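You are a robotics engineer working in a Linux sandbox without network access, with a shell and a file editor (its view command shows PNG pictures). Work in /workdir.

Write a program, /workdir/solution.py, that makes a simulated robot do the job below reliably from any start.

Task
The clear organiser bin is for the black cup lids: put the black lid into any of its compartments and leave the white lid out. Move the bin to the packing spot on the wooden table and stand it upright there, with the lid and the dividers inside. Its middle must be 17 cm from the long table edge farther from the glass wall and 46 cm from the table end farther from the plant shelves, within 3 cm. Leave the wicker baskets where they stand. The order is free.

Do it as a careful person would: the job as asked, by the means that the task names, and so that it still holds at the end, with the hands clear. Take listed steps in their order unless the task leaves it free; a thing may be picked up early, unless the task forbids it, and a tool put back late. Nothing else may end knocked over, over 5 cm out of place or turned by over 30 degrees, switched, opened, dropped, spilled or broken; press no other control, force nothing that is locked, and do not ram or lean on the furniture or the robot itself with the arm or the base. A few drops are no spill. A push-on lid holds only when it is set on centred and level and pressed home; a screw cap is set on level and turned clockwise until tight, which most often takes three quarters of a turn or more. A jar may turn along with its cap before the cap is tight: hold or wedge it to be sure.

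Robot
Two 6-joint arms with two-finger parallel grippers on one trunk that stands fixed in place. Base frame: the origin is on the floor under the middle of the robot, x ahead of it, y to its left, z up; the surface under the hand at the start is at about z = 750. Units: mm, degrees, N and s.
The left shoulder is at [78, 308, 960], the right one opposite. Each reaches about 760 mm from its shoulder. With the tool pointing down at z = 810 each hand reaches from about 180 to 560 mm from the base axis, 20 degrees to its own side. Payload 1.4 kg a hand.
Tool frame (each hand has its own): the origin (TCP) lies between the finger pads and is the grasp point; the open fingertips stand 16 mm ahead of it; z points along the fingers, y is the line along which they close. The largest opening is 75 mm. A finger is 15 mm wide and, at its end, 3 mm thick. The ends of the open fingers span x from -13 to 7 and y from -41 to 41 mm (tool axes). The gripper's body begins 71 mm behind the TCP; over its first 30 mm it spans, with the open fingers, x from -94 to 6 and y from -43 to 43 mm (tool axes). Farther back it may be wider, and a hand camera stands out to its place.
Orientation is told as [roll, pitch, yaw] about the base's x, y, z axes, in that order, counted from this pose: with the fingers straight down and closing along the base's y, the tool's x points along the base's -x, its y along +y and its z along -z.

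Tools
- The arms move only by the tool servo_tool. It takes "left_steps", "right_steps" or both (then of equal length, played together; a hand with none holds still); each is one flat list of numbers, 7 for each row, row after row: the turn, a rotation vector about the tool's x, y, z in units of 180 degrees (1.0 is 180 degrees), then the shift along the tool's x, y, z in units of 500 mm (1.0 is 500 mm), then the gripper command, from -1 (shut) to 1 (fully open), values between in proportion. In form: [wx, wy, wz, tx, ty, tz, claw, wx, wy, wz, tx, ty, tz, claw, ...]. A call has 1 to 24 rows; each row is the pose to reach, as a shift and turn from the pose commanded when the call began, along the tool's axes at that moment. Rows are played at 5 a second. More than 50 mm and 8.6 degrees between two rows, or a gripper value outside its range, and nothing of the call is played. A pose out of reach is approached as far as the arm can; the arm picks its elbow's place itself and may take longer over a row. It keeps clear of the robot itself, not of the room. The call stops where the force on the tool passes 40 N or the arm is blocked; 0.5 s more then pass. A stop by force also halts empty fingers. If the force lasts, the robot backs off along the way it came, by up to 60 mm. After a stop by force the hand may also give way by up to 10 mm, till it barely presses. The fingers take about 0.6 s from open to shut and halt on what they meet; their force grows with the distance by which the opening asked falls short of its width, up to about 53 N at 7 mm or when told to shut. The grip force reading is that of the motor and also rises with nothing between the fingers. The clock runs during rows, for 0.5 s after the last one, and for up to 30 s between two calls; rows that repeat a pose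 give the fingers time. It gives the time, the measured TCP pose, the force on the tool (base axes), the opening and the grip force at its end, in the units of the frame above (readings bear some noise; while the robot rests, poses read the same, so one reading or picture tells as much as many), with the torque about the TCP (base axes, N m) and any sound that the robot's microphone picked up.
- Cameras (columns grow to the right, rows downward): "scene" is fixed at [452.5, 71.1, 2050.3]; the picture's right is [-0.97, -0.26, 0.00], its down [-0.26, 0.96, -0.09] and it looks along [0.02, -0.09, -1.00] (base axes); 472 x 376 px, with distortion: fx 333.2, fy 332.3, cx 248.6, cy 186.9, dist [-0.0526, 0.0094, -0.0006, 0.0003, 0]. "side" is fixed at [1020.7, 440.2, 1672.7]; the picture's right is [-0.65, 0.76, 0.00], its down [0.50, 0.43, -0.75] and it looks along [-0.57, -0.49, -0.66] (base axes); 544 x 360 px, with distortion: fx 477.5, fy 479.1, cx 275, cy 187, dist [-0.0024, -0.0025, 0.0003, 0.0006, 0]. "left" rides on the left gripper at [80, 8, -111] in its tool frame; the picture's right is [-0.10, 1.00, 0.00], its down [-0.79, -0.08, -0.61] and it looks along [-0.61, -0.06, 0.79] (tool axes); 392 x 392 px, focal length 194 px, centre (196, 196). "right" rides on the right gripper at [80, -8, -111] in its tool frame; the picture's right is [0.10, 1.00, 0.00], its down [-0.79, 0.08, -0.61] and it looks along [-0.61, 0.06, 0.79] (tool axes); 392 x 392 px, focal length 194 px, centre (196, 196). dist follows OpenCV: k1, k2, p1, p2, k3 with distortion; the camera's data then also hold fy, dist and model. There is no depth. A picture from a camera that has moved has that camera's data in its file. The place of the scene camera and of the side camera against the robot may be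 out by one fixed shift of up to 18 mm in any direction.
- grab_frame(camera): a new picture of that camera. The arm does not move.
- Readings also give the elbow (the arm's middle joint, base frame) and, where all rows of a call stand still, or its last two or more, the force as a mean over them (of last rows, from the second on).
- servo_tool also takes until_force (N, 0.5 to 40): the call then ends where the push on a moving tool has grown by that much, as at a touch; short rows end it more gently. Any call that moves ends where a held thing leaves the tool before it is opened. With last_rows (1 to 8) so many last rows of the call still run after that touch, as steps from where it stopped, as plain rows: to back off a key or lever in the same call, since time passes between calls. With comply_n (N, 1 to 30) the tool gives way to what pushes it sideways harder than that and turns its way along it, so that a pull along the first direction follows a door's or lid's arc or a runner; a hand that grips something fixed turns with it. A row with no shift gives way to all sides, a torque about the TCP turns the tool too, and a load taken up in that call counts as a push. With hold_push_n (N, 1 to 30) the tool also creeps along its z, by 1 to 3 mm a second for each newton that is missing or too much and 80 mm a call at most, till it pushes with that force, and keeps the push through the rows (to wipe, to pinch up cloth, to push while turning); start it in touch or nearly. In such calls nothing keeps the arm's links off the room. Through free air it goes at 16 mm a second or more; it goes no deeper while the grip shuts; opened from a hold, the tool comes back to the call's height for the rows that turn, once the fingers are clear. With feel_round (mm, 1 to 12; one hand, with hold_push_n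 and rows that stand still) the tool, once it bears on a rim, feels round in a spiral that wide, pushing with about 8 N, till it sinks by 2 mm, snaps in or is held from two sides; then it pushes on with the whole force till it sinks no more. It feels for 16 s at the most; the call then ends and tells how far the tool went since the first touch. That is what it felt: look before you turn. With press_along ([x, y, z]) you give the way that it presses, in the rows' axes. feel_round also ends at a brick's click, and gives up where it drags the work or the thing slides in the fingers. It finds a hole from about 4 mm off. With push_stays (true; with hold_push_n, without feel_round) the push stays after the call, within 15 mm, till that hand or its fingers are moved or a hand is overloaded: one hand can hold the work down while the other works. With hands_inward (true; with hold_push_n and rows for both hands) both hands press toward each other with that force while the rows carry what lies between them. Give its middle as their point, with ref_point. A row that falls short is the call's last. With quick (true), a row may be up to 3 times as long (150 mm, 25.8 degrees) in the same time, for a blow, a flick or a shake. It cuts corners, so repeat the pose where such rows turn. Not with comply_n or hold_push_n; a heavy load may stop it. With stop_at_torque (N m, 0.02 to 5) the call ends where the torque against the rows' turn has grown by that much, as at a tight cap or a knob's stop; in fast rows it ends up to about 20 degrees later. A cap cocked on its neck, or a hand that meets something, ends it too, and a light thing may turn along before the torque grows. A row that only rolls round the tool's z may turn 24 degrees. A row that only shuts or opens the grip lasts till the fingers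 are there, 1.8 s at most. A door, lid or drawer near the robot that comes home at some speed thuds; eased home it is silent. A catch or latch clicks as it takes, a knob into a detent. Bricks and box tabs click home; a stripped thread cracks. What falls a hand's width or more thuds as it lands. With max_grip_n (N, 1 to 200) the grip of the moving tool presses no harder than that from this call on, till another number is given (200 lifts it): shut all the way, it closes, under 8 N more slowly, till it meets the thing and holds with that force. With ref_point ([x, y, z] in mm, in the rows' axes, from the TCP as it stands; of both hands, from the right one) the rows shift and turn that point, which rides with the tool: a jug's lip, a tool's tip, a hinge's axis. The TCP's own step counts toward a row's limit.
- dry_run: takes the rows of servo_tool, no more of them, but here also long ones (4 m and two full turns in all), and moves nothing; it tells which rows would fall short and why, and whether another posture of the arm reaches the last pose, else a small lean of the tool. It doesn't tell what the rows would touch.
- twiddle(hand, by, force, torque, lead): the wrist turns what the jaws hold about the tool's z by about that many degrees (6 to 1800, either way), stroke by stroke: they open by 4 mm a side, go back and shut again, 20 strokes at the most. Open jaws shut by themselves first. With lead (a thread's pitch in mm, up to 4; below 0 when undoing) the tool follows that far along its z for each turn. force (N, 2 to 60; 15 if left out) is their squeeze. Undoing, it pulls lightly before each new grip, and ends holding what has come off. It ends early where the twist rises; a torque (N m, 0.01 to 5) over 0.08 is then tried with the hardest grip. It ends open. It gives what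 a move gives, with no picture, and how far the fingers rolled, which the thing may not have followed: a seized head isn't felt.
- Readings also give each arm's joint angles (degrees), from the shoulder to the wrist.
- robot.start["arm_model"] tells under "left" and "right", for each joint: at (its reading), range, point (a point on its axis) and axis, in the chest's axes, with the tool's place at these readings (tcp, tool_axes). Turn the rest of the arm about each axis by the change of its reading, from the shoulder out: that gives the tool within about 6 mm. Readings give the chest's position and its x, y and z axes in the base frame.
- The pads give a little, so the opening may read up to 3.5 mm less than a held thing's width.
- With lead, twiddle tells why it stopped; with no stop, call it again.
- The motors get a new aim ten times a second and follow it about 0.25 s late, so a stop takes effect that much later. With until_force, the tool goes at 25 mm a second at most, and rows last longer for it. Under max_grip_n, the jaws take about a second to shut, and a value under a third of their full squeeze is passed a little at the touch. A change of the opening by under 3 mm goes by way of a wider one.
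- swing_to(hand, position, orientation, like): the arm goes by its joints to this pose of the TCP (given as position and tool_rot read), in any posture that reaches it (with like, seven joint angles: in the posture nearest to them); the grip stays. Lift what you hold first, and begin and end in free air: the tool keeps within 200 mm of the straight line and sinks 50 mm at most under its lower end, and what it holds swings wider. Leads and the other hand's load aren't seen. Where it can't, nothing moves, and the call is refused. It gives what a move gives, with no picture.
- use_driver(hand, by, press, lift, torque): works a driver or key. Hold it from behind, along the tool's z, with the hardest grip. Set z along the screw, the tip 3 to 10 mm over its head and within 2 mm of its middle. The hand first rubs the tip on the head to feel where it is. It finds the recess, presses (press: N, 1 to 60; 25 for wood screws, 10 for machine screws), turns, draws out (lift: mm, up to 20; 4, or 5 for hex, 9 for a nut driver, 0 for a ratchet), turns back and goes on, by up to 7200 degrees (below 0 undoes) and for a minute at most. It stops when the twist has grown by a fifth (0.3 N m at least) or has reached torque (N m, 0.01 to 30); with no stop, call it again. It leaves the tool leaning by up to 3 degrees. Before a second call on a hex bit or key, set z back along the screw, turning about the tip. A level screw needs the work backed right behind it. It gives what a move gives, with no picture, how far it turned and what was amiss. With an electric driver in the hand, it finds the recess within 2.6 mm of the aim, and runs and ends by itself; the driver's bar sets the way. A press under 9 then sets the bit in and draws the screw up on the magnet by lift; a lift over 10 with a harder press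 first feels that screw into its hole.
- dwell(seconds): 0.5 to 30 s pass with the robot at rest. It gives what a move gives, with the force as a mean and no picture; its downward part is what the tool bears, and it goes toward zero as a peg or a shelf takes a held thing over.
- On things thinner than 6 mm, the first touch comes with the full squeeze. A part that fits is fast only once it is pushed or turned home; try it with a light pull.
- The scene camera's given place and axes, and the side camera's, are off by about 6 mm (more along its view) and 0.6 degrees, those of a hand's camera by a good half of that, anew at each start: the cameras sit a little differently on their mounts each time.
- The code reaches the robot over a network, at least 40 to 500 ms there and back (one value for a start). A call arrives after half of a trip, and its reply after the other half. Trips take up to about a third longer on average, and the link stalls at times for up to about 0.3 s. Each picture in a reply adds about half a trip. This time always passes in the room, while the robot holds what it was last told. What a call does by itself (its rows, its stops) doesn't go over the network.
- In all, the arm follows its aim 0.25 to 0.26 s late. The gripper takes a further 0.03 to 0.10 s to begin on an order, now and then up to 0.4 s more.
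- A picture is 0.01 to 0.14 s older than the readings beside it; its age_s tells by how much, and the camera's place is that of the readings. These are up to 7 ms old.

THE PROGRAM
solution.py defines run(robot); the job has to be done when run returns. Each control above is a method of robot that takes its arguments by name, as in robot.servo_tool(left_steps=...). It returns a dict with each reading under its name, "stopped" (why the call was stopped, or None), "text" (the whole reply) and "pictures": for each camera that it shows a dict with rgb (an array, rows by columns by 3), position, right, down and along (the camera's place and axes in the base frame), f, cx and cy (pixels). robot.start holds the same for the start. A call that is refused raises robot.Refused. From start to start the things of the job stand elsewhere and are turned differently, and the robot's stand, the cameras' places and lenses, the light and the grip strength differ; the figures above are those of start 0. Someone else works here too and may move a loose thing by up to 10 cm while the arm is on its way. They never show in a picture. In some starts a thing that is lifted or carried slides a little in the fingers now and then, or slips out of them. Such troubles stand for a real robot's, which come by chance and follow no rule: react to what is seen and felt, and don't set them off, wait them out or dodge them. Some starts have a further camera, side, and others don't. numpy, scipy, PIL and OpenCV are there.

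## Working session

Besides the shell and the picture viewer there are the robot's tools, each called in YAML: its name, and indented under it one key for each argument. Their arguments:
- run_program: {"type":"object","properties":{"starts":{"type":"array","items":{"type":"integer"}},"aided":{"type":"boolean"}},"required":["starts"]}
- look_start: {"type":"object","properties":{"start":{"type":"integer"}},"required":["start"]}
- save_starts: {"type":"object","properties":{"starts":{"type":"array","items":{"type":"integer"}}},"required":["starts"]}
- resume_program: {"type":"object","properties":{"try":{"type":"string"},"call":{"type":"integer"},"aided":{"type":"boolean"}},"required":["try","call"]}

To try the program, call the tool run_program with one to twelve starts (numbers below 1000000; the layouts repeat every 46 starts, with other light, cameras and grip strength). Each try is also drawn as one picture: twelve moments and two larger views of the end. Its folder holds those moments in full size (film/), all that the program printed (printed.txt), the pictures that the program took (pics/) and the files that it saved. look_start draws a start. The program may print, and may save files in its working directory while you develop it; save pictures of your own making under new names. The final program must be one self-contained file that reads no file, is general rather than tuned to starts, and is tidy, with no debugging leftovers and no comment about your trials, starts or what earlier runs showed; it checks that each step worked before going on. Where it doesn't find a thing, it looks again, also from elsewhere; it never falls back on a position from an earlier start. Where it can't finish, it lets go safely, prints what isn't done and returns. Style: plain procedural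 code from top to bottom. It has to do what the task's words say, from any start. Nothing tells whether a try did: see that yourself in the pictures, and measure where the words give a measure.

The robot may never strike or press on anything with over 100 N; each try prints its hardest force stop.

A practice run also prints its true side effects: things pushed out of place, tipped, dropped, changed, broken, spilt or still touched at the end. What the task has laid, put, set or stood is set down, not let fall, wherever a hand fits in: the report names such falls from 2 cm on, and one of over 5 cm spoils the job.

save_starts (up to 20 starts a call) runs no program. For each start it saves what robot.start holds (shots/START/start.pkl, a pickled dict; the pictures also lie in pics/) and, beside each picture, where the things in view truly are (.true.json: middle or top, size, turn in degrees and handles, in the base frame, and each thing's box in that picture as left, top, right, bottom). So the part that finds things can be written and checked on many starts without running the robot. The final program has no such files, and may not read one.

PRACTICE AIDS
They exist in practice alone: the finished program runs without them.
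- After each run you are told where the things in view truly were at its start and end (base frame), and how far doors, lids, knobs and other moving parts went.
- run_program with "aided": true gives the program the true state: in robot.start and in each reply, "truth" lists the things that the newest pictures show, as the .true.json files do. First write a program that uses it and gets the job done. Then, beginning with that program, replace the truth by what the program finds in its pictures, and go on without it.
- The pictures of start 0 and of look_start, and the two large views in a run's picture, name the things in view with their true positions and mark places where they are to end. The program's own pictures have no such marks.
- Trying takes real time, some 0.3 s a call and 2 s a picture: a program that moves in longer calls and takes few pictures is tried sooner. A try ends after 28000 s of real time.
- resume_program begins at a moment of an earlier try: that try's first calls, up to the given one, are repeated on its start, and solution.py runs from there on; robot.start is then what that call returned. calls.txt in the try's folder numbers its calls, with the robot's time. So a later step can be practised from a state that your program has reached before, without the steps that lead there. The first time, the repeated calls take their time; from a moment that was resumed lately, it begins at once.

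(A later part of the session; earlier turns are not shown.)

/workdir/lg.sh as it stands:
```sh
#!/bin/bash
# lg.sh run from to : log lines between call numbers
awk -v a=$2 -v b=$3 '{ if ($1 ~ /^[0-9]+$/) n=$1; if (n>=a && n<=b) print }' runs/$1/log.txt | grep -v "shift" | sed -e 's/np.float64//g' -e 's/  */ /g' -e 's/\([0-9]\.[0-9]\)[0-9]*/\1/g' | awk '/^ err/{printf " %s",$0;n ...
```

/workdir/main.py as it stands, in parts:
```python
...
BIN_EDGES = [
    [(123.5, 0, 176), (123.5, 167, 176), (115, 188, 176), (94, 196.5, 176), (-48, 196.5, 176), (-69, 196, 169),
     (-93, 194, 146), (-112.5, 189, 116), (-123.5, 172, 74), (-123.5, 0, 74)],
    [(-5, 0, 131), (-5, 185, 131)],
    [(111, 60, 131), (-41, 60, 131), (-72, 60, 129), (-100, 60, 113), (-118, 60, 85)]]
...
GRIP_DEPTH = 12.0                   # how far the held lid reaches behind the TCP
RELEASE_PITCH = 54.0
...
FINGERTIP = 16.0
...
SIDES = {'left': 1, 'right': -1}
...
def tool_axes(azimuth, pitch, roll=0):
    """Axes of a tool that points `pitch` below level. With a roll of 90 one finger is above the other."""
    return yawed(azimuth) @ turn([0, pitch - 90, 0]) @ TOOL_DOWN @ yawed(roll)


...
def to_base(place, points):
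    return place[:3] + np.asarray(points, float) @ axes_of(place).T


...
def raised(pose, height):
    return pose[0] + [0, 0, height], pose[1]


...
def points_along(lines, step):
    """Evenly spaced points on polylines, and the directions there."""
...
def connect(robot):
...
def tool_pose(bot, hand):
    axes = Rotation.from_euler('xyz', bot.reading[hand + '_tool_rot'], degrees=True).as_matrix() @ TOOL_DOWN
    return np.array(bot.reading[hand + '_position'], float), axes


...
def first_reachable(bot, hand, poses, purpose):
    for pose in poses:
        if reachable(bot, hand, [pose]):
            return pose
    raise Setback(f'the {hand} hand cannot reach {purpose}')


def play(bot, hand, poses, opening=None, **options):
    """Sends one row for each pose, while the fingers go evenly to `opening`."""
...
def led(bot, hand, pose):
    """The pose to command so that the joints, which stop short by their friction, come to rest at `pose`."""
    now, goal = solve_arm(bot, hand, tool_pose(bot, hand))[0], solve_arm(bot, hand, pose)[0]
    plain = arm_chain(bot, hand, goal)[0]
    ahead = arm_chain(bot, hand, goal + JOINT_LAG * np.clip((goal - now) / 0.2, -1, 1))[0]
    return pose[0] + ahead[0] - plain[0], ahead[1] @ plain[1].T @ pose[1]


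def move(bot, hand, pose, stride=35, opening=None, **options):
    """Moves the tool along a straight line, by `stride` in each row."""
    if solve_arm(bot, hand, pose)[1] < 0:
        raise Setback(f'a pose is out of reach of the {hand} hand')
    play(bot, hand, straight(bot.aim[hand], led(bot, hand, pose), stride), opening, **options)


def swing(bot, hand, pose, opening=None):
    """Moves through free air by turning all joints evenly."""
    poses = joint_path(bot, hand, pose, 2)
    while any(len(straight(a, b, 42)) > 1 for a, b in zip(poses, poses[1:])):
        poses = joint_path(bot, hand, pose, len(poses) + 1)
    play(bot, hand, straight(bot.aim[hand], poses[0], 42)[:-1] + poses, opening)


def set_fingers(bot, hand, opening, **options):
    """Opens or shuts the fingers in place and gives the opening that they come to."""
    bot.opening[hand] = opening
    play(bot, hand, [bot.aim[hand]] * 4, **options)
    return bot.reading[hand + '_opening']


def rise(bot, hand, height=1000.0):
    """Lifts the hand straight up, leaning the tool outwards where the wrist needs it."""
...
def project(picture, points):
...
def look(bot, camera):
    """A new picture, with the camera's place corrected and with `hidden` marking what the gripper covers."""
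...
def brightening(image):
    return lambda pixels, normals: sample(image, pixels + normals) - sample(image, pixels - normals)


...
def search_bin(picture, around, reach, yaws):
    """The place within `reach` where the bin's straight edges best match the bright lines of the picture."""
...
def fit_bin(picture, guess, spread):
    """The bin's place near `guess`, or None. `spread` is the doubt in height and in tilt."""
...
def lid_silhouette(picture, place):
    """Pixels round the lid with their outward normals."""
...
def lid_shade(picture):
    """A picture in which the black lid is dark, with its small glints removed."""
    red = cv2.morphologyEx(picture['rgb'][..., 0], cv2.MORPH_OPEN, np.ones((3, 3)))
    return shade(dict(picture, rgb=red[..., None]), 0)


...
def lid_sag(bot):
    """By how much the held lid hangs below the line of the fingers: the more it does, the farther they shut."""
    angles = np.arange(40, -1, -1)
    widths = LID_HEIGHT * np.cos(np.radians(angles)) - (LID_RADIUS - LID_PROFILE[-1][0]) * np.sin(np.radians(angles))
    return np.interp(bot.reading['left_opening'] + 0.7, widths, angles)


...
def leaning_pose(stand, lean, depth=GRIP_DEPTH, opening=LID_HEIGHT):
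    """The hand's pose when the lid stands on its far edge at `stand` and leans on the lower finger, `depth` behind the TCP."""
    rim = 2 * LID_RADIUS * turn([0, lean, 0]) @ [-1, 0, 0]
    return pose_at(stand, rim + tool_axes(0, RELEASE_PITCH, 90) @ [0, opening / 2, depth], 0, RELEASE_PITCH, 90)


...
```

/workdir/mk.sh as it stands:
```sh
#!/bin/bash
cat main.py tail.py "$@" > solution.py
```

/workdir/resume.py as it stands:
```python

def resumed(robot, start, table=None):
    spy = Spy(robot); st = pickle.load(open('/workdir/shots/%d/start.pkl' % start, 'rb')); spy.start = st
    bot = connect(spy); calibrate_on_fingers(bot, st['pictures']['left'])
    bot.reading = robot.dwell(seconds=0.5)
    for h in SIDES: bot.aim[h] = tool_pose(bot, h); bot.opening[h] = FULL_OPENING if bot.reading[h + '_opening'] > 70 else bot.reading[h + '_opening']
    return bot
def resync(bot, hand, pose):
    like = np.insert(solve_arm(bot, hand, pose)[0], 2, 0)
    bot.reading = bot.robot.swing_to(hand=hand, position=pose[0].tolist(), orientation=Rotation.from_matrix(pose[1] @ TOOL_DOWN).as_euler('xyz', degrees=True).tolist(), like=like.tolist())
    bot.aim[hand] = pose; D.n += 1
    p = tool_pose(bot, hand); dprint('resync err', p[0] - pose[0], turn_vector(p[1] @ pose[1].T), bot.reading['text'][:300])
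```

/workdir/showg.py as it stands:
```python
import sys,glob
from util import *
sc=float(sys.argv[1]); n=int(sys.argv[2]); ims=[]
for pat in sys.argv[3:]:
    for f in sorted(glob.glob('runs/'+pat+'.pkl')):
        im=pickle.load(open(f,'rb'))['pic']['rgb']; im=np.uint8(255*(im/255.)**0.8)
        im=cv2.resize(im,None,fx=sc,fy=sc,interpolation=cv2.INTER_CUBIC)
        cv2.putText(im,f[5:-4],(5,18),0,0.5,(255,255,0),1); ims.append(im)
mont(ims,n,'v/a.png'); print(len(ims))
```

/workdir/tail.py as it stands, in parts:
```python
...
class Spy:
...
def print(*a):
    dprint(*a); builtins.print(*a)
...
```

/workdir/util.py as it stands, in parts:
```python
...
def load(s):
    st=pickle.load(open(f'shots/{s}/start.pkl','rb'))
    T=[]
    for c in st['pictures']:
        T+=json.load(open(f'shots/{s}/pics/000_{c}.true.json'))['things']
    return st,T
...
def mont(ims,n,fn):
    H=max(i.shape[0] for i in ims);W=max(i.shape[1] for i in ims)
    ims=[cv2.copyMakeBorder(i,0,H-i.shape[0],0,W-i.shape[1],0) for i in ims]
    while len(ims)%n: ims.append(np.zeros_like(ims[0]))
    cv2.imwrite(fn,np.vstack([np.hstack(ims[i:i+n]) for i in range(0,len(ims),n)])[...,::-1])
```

View /workdir/v/a.png

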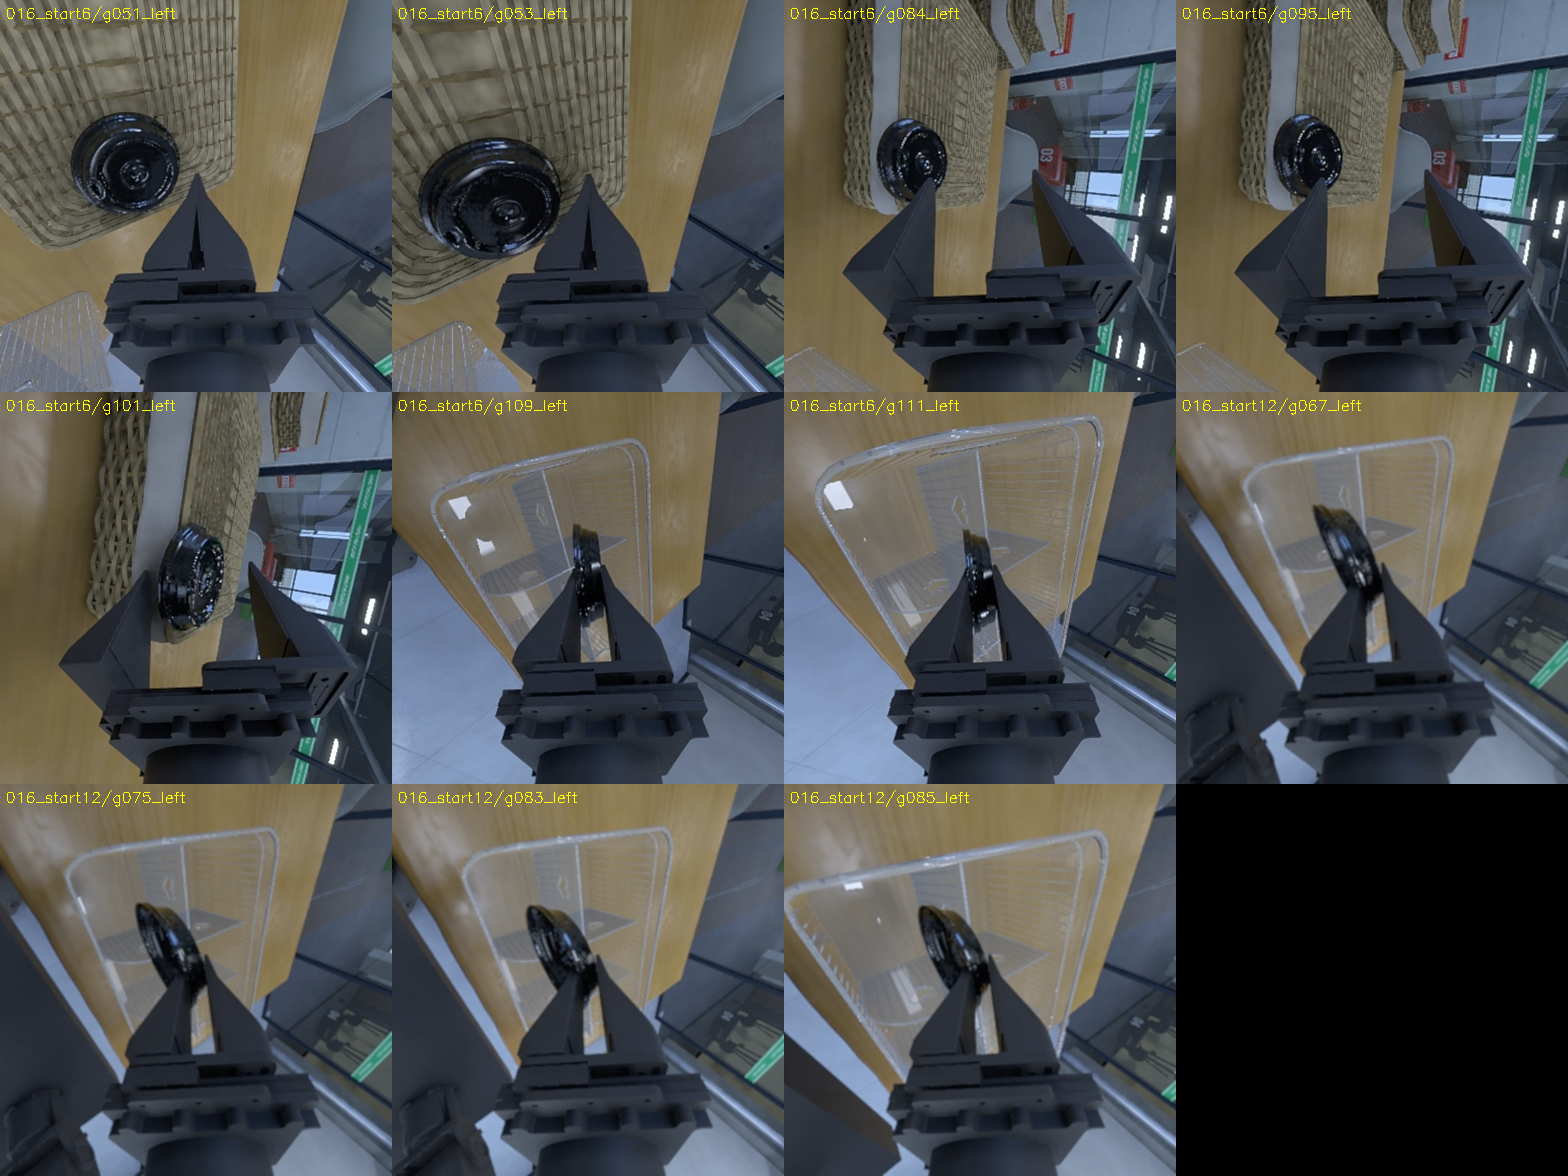

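```bash
cd /workdir && cat > t43.py <<'EOF'
from util import mont
import glob,pickle,sys,time
exec(open('main.py').read())
np.set_printoptions(precision=1,suppress=True)
ims=[]
def draw(pic,sets):
    im=cv2.resize(pic['rgb'],None,fx=2,fy=2,interpolation=cv2.INTER_CUBIC)
    for px,col in sets:
        for u,v in np.nan_to_num(px): cv2.circle(im,(int(2*u+1),int(2*v+1)),1,col,-1)
    ims.append(im[:560])
for f,g in (('016_start6/g053_left',[300.2,621.1,862.1,0.6,-2.,48.1]),('016_start6/g084_left',[249.5,571.,871.1,0.9,-1.9,49.1])):
    pic=pickle.load(open(f'runs/{f}.pkl','rb'))['pic']; g=np.array(g)
    place, matched, in_view = fit_outline(lambda values: lid_silhouette(pic, values), brightening(lid_shade(pic)), g, [8,8,8,1.5,1.5,0.01], (16, 12, 8, 5, 3, 2, 2), 0.1)
    print(place,matched.sum(),in_view.sum())
    draw(pic,[(lid_silhouette(pic,g)[0],(255,0,0)),(lid_silhouette(pic,place)[0],(0,255,0))])
points, directions = points_along(BIN_EDGES + [np.array(line) * [1, -1, 1] for line in BIN_EDGES], 10)
_fo=fit_outline
def fit_outline(*a):
    global R; R=_fo(*a); return R
for f in ('016_start12/g067_left','016_start12/g075_left'):
    pic=pickle.load(open(f'runs/{f}.pkl','rb'))['pic']; g=np.array([336.9,-182.,754.7,0,0,0])
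    s=search_bin(pic,g,60,np.arange(-12,13,4)); r=fit_bin(pic,s,(15,4))
    lw=np.abs(directions[:,1])>0.7
    print(s,R[0],[(R[1][p].sum(),R[2][p].sum()) for p in (lw,~lw)])
    px=project(pic,to_base(R[0],points))
    draw(pic,[(project(pic,to_base(s,points)),(255,0,0)),(px[R[1]],(0,255,0)),(px[~R[1]&R[2]],(0,0,255))])
mont(ims,2,'v/a.png')
EOF
python t43.py
```

```text
[299.2 619.2 851.5   1.   -2.   48.1] 42 71
[263.5 558.2 870.6   1.1  -1.9  49.1] 17 59
[ 304.9 -182.   754.7    0.     0.     0. ] [ 304.4 -175.5  753.5    1.9   -1.7   -0.7] [(np.int64(49), np.int64(64)), (np.int64(18), np.int64(56))]
[ 304.9 -182.   754.7    0.     0.     0. ] [ 304.6 -175.5  753.7    1.9   -1.2   -0.8] [(np.int64(51), np.int64(66)), (np.int64(16), np.int64(55))]
```

View /workdir/v/a.png

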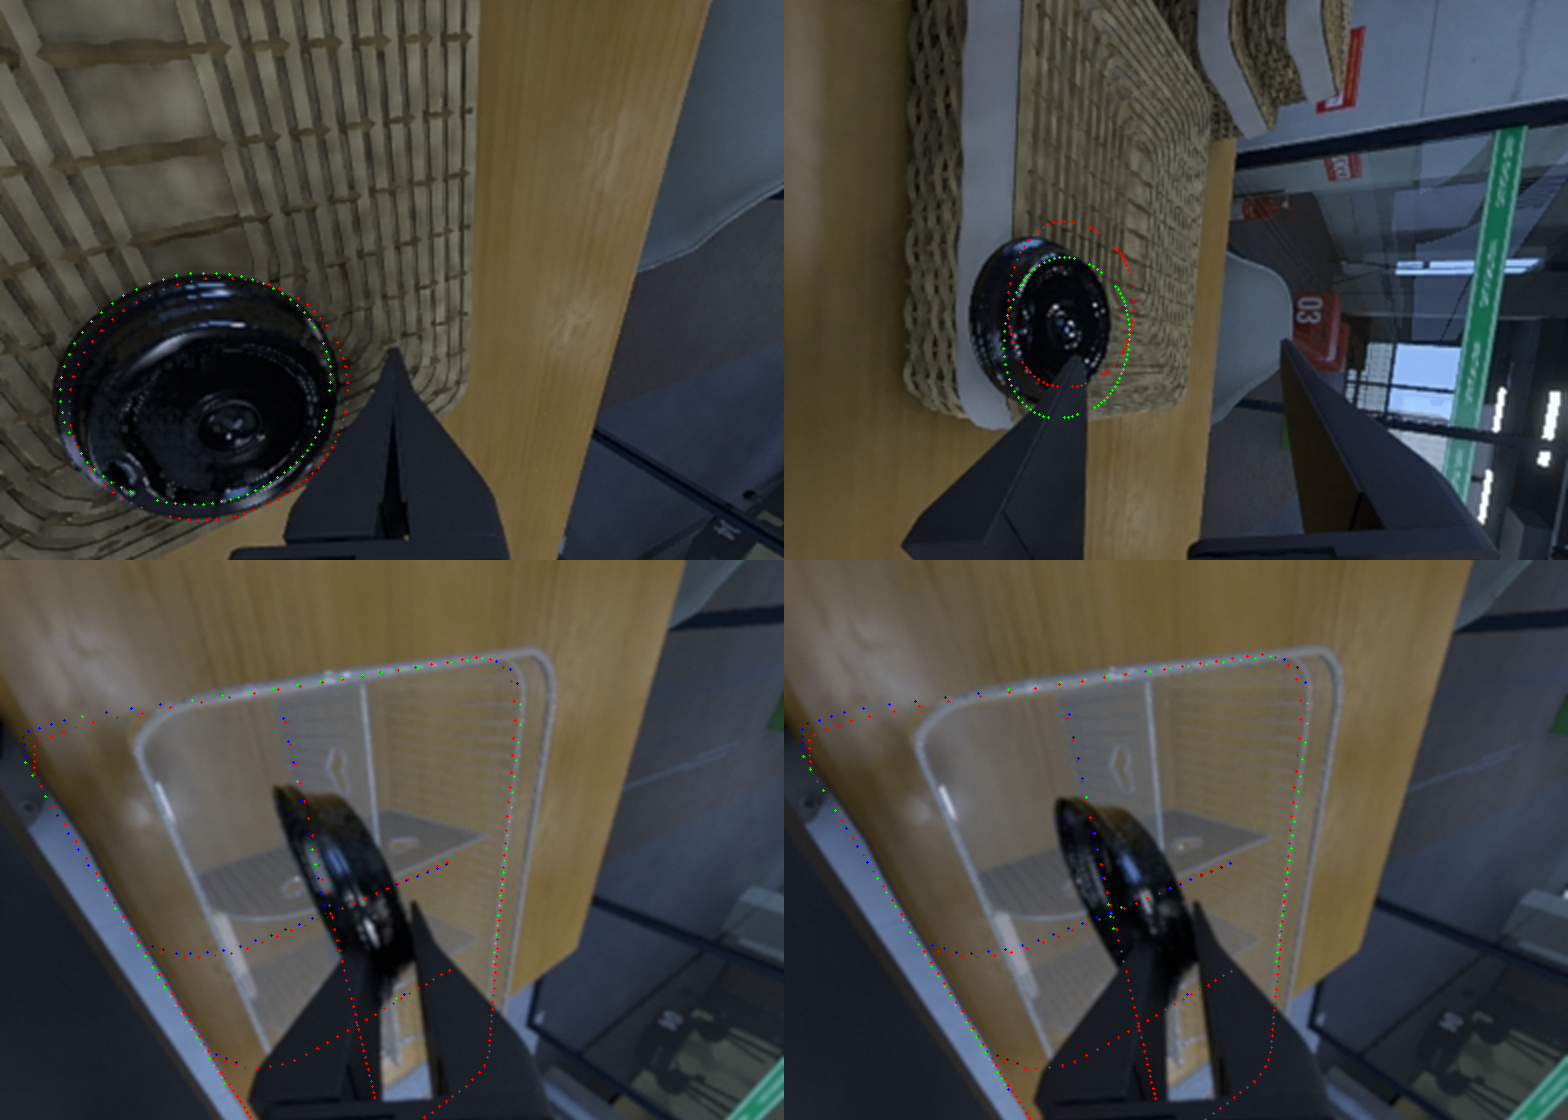

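```bash
cd /workdir && cat > e1.py <<'EOF'

def run(robot):
    bot = resumed(robot, 12)
    bot.opening['left'] = 0
    stand = np.array([325.3, -52.8, 753.9, 1.1, 3.4, -1.4])
    lean = RELEASE_PITCH + lid_sag(bot)
    move(bot, 'left', raised(leaning_pose(stand, lean), -5), 5); look(bot, 'left')
    set_fingers(bot, 'left', 30); look(bot, 'left')
    arc = [leaning_pose(stand, lean + share * (38 - lean), GRIP_DEPTH - share ** 2 * (GRIP_DEPTH + FINGERTIP), 30)
           for share in np.arange(1, 13) / 12]
    for k in range(0, 12, 2):
        play(bot, 'left', [led(bot, 'left', pose) for pose in arc[k:k+2]]); look(bot, 'left')
EOF
./mk.sh resume.py e1.py
```

```text
(no output)
```

resume_program:
  try: "016_start12"
  call: 86
  aided: true

```text
start 12: the program ran to its end; ended at 133 s after 17 calls; force stops 0; side effects: organiser is still touched; cup lid was let fall 4 cm into its place; picture: runs/017_start12/film.png
truly, at the start (base frame, mm): cup lid middle [520.0, 220.0, 863.0], turned -90.0 degrees; clear organiser bin middle [595.0, -125.0, 838.0], turned -90.0 degrees; wooden table top [620.0, 50.0, 750.0], turned -90.0 degrees; large basket lid middle [600.0, 300.0, 849.0], turned -90.0 degrees; large lidded basket middle [600.0, 300.0, 797.0], turned -90.0 degrees; short divider middle [593.0, -185.0, 818.0], turned 0.0 degrees; long divider middle [590.0, -125.0, 818.0], turned -90.0 degrees; cup lid middle [370.0, 566.0, 759.0], turned -90.0 degrees; short divider middle [593.0, -65.0, 818.0], turned 0.0 degrees
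truly, at the end (base frame, mm): cup lid middle [299.0, -61.0, 763.0], turned -81.0 degrees; clear organiser bin middle [356.0, -193.0, 838.0], turned -90.0 degrees; wooden table top [620.0, 50.0, 750.0], turned -90.0 degrees; short divider middle [356.0, -133.0, 818.0], turned 3.0 degrees; long divider middle [352.0, -194.0, 818.0], turned -90.0 degrees; short divider middle [354.0, -253.0, 818.0], turned 0.0 degrees
```

```bash
cd /workdir && ./lg.sh 017_start12 0 99; python showg.py 1.0 4 '017_start12/g*'
```

```text
 TRUE black [333.0, -57.0, 829.0] yaw -83.0 tilt 76 [781.0, 876.0]
 TRUE clear organiser bin [356.0, -193.0, 838.0] yaw -90.0 tilt 0 [750.0, 926.0]
 0 lid_sag 20.3
 1 125s move left 7 p [325.1, -57.3, 843.3] F [1.0, -0.6, 6.8] open 13.7 25.7 q [ 67 40 90 35 120 -28]   err [ 5.4 -3.1 8.3] [-1. -1.2 0.6]
 TRUE black [326.0, -59.0, 814.0] yaw -82.0 tilt 75 [765.0, 862.0]
 3 126s set_fingers left 4 p [326.4, -60.3, 844.1] F [1.0, -0.9, 5.6] open 29.3 0.1 q [ 67 40 90 34 120 -28] 
 5 128s run left 2 p [315.3, -53.1, 839.1] F [0.9, -1.7, 1.0] open 29.5 0.0 q [ 67 40 91 36 119 -28] 
 7 129s run left 2 p [305.4, -53.3, 833.9] F [1.5, -3.2, 0.4] open 29.5 0.2 q [ 68 40 92 36 119 -27] 
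 9 130s run left 2 p [291.4, -51.2, 829.2] F [1.7, -3.7, -0.8] open 29.5 0.1 q [ 70 39 94 36 120 -25] 
 11 131s run left 2 p [280.9, -50.9, 828.1] F [1.1, -4.7, -1.3] open 29.5 0.0 q [ 72 39 94 36 120 -23] 
 13 132s run left 2 p [270.5, -50.4, 828.4] F [1.1, -4.0, -0.8] open 29.5 0.0 q [ 73 38 96 37 120 -22] 
 15 133s run left 2 p [260.6, -50.3, 831.2] F [1.7, -7.5, -2.4] open 29.5 0.1 q [ 74 38 96 38 121 -20] 

8
```

View /workdir/v/a.png

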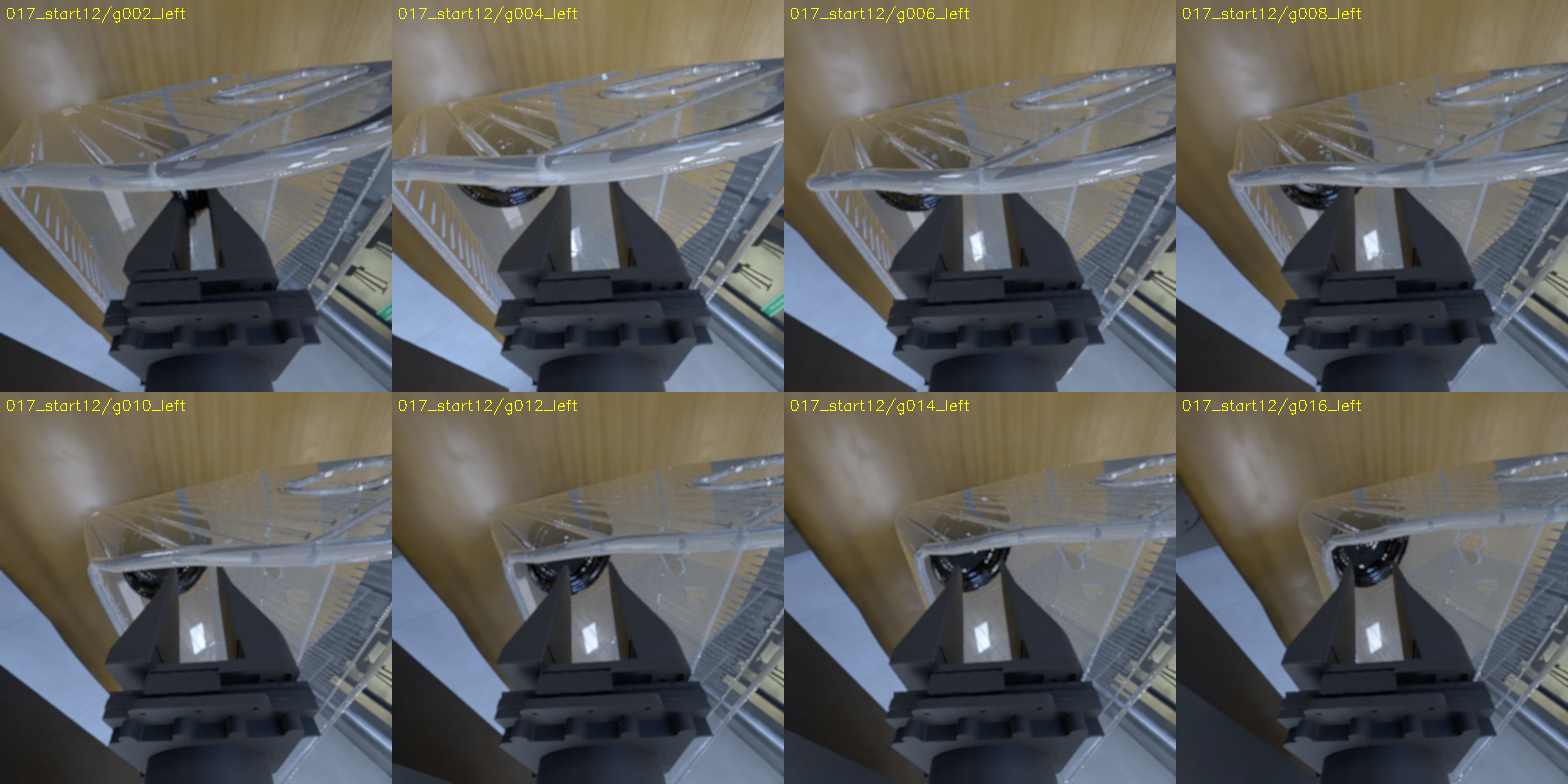

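```bash
cd /workdir && cat > e1.py <<'EOF'

def run(robot):
    bot = connect(Spy(robot))
    for h in SIDES: rise(bot, h)
    for roll, op in ((0, 20), (90, 20), (-90, 30)):
        swing(bot, 'left', (np.array([400., 130, 960]), tool_axes(0, 90, roll)), op)
        if roll == 0:
            poses = [(np.array([x, -110., z]), tool_axes(az, p, 0)) for p in (-15, -5, 5, 15) for az in (80, 70, 60) for x in (370, 330) for z in (1030, 1070)]
            swing(bot, 'right', first_reachable(bot, 'right', poses, 'x'))
        look(bot, 'right')
EOF
./mk.sh e1.py
```

```text
(no output)
```

run_program:
  starts: [6]
  aided: true

```text
start 6: the program ran to its end; ended at 26 s after 13 calls; force stops 0; side effects: none; picture: runs/018_start6/film.png
truly, at the start (base frame, mm): cup lid middle [248.0, 558.0, 863.0], turned -45.0 degrees; clear organiser bin middle [510.0, 74.0, 838.0], turned -45.0 degrees; wooden table top [438.0, 509.0, 750.0], turned -45.0 degrees; large basket lid middle [247.0, 672.0, 849.0], turned -45.0 degrees; large lidded basket middle [247.0, 672.0, 797.0], turned -45.0 degrees; cup lid middle [-62.0, 602.0, 759.0], turned -45.0 degrees; short divider middle [551.0, 30.0, 818.0], turned 45.0 degrees; long divider middle [506.0, 71.0, 818.0], turned -45.0 degrees; short divider middle [466.0, 115.0, 818.0], turned 45.0 degrees
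truly, at the end (base frame, mm): cup lid middle [248.0, 558.0, 863.0], turned -45.0 degrees; clear organiser bin middle [510.0, 74.0, 838.0], turned -45.0 degrees; wooden table top [438.0, 509.0, 750.0], turned -45.0 degrees; short divider middle [466.0, 115.0, 818.0], turned 45.0 degrees; long divider middle [506.0, 71.0, 818.0], turned -45.0 degrees; short divider middle [551.0, 30.0, 818.0], turned 45.0 degrees
```

```bash
cd /workdir && cat > t44.py <<'EOF'
from util import mont
import glob,pickle,sys,time
exec(open('main.py').read())
ims=[]
for f,plane in zip(sorted(glob.glob('runs/018_start6/g*right.pkl')),('xz','yz','yz')):
    d=pickle.load(open(f,'rb')); pic=d['pic']; bot=SimpleNamespace(reading=d['reading']); p,A=tool_pose(bot,'left')
    us=np.arange(-150,150,0.6); zs=np.arange(-260,60,0.6)
    U,Z=np.meshgrid(us,zs)
    P=np.stack([U,0*U,Z],-1) if plane=='xz' else np.stack([0*U-10,U,Z],-1)
    uv=np.nan_to_num(project(pic,p+P@A.T),nan=-9).astype(np.float32)
    im=cv2.remap(np.uint8(255*(pic['rgb']/255.)**0.6),uv[...,0],uv[...,1],cv2.INTER_CUBIC)
    for u in range(-140,150,20):
        for z in range(-240,60,20):
            cv2.circle(im,(int((u+150)/0.6),int((z+260)/0.6)),2 if u%100==0 or z%100==0 else 1,(255,0,0) if u and z else (255,255,0),-1)
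    ims.append(im)
mont(ims,3,'v/a.png')
EOF
python t44.py
```

```text
(no output)
```

View /workdir/v/a.png

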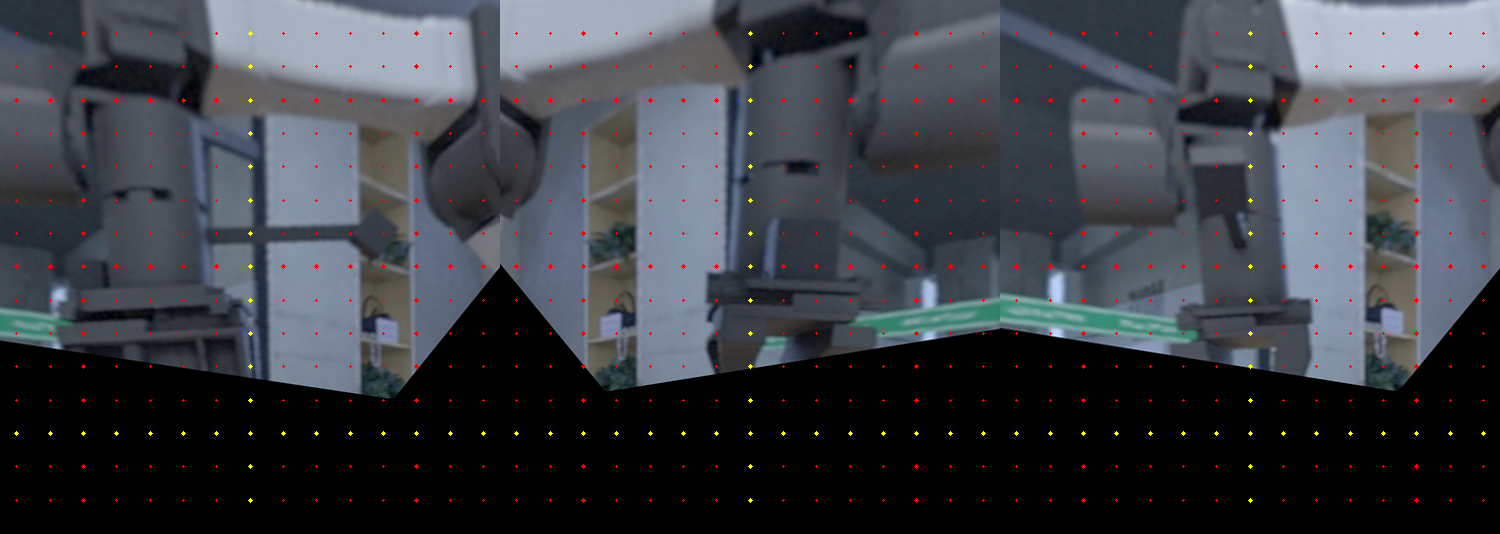

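```bash
cd /workdir && sed -i 's/np.array(\[400., 130, 960\])/np.array([380., 110, 1085])/; s/tool_axes(0, 90, roll)/tool_axes(0, 88, roll)/' e1.py && ./mk.sh e1.py
```

```text
(no output)
```

run_program:
  starts: [6]
  aided: true

```text
start 6: the program crashed; ended at 26 s after 11 calls; force stops 1, the hardest at 40 N; side effects: none; picture: runs/019_start6/film.png
truly, at the start (base frame, mm): cup lid middle [248.0, 558.0, 863.0], turned -45.0 degrees; clear organiser bin middle [510.0, 74.0, 838.0], turned -45.0 degrees; wooden table top [438.0, 509.0, 750.0], turned -45.0 degrees; large basket lid middle [247.0, 672.0, 849.0], turned -45.0 degrees; large lidded basket middle [247.0, 672.0, 797.0], turned -45.0 degrees; cup lid middle [-62.0, 602.0, 759.0], turned -45.0 degrees; short divider middle [551.0, 30.0, 818.0], turned 45.0 degrees; long divider middle [506.0, 71.0, 818.0], turned -45.0 degrees; short divider middle [466.0, 115.0, 818.0], turned 45.0 degrees
truly, at the end (base frame, mm): cup lid middle [248.0, 558.0, 863.0], turned -45.0 degrees; clear organiser bin middle [510.0, 74.0, 838.0], turned -45.0 degrees; wooden table top [438.0, 509.0, 750.0], turned -45.0 degrees; long divider middle [509.0, 71.0, 818.0], turned -44.0 degrees; short divider middle [554.0, 32.0, 818.0], turned 62.0 degrees; short divider middle [468.0, 116.0, 818.0], turned 45.0 degrees
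Traceback (most recent call last):
  File "solution.py", line 960, in run
    swing(bot, 'left', (np.array([380., 110, 1085]), tool_axes(0, 88, roll)), op)
    ~~~~~^^^^^^^^^^^^^^^^^^^^^^^^^^^^^^^^^^^^^^^^^^^^^^^^^^^^^^^^^^^^^^^^^^^^^^^^
  File "solution.py", line 940, in g
    r = f(*a, **k); show(r, a); return r
  File "solution.py", line 237, in swing
    play(bot, hand, straight(bot.aim[hand], poses[0], 42)[:-1] + poses, opening)
    ~~~~^^^^^^^^^^^^^^^^^^^^^^^^^^^^^^^^^^^^^^^^^^^^^^^^^^^^^^^^^^^^^^^^^^^^^^^^
  File "solution.py", line 207, in play
    raise Setback(f'the {hand} hand stopped: {bot.reading["stopped"] or "out of reach"}')
<run_path>.Setback: the left hand stopped: stopped in row 12 (left hand): the force on the tool passed its limit at 40 N (the readings are from after the stop); the commanded pose is now the measured one
```

```bash
cd /workdir && sed -i 's/018_start6/019_start6/; s/zs=np.arange(-260,60,0.6)/zs=np.arange(-260,60,0.6)/' t44.py && python t44.py; cat runs/019_start6/log.txt | cut -c1-200
```

```text
      TRUE black [248.0, 558.0, 863.0] yaw -45.0 tilt 0 [853.0, 872.0]
      TRUE clear organiser bin [510.0, 74.0, 838.0] yaw -45.0 tilt 0 [750.0, 926.0]
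      TRUE large basket lid [247.0, 672.0, 849.0] yaw -45.0 tilt 0 [845.0, 853.0]
      TRUE large lidded basket [247.0, 672.0, 797.0] yaw -45.0 tilt 0 [750.0, 845.0]
  2 2s move left 5 p [199.3, 620.2, 998.4] F [1.6, 1.4, -0.7] open 74.9 0.1 q [-60  21  75  83  90 -60]  
        err [ 0.5 -2.7 -1.6] [-0.2  0.1  0.1]
  4 4s move right 5 p [397.3, -299.4, 999.9] F [7.5, -0.8, 2.1] open 75.0 0.1 q [ 0 15 82 73 91  0]  
        err [-0.1  0.7 -0.1] [-0.   0.3 -0. ]
  5 11s swing left 21 p [490.0, 51.2, 1122.5] F [5.6, -3.6, 2.0] open 20.0 0.0 q [28 38 24 78 91 28]  
        err [110.  -58.8  37.5] [-17.7 -33.3  -0.2]
  7 16s swing right 17 p [374.1, -112.4, 1068.6] F [5.8, -1.3, -1.1] open 75.0 0.1 q [ 10  -7 157 -82  43  17]  
        err [ 4.1 -2.4 -1.4] [ 0.1  0.5 -0.6]
  9 21s swing left 13 p [475.6, 38.8, 1142.2] F [-6.7, 6.5, -10.4] open 20.0 0.0 q [ 37  36  26  80  91 -53]  
        err [ 95.6 -71.2  57.2] [-22.4 -29.8   0.3]
 11 26s swing left 24 p [513.7, 5.0, 874.6] F [-0.3, -0.2, -7.4] open 24.6 0.1 q [33 66 27 69 91  6] stopped in row 12 (left hand): the force on the tool passed its limit at 40 N (the readings are fro
```

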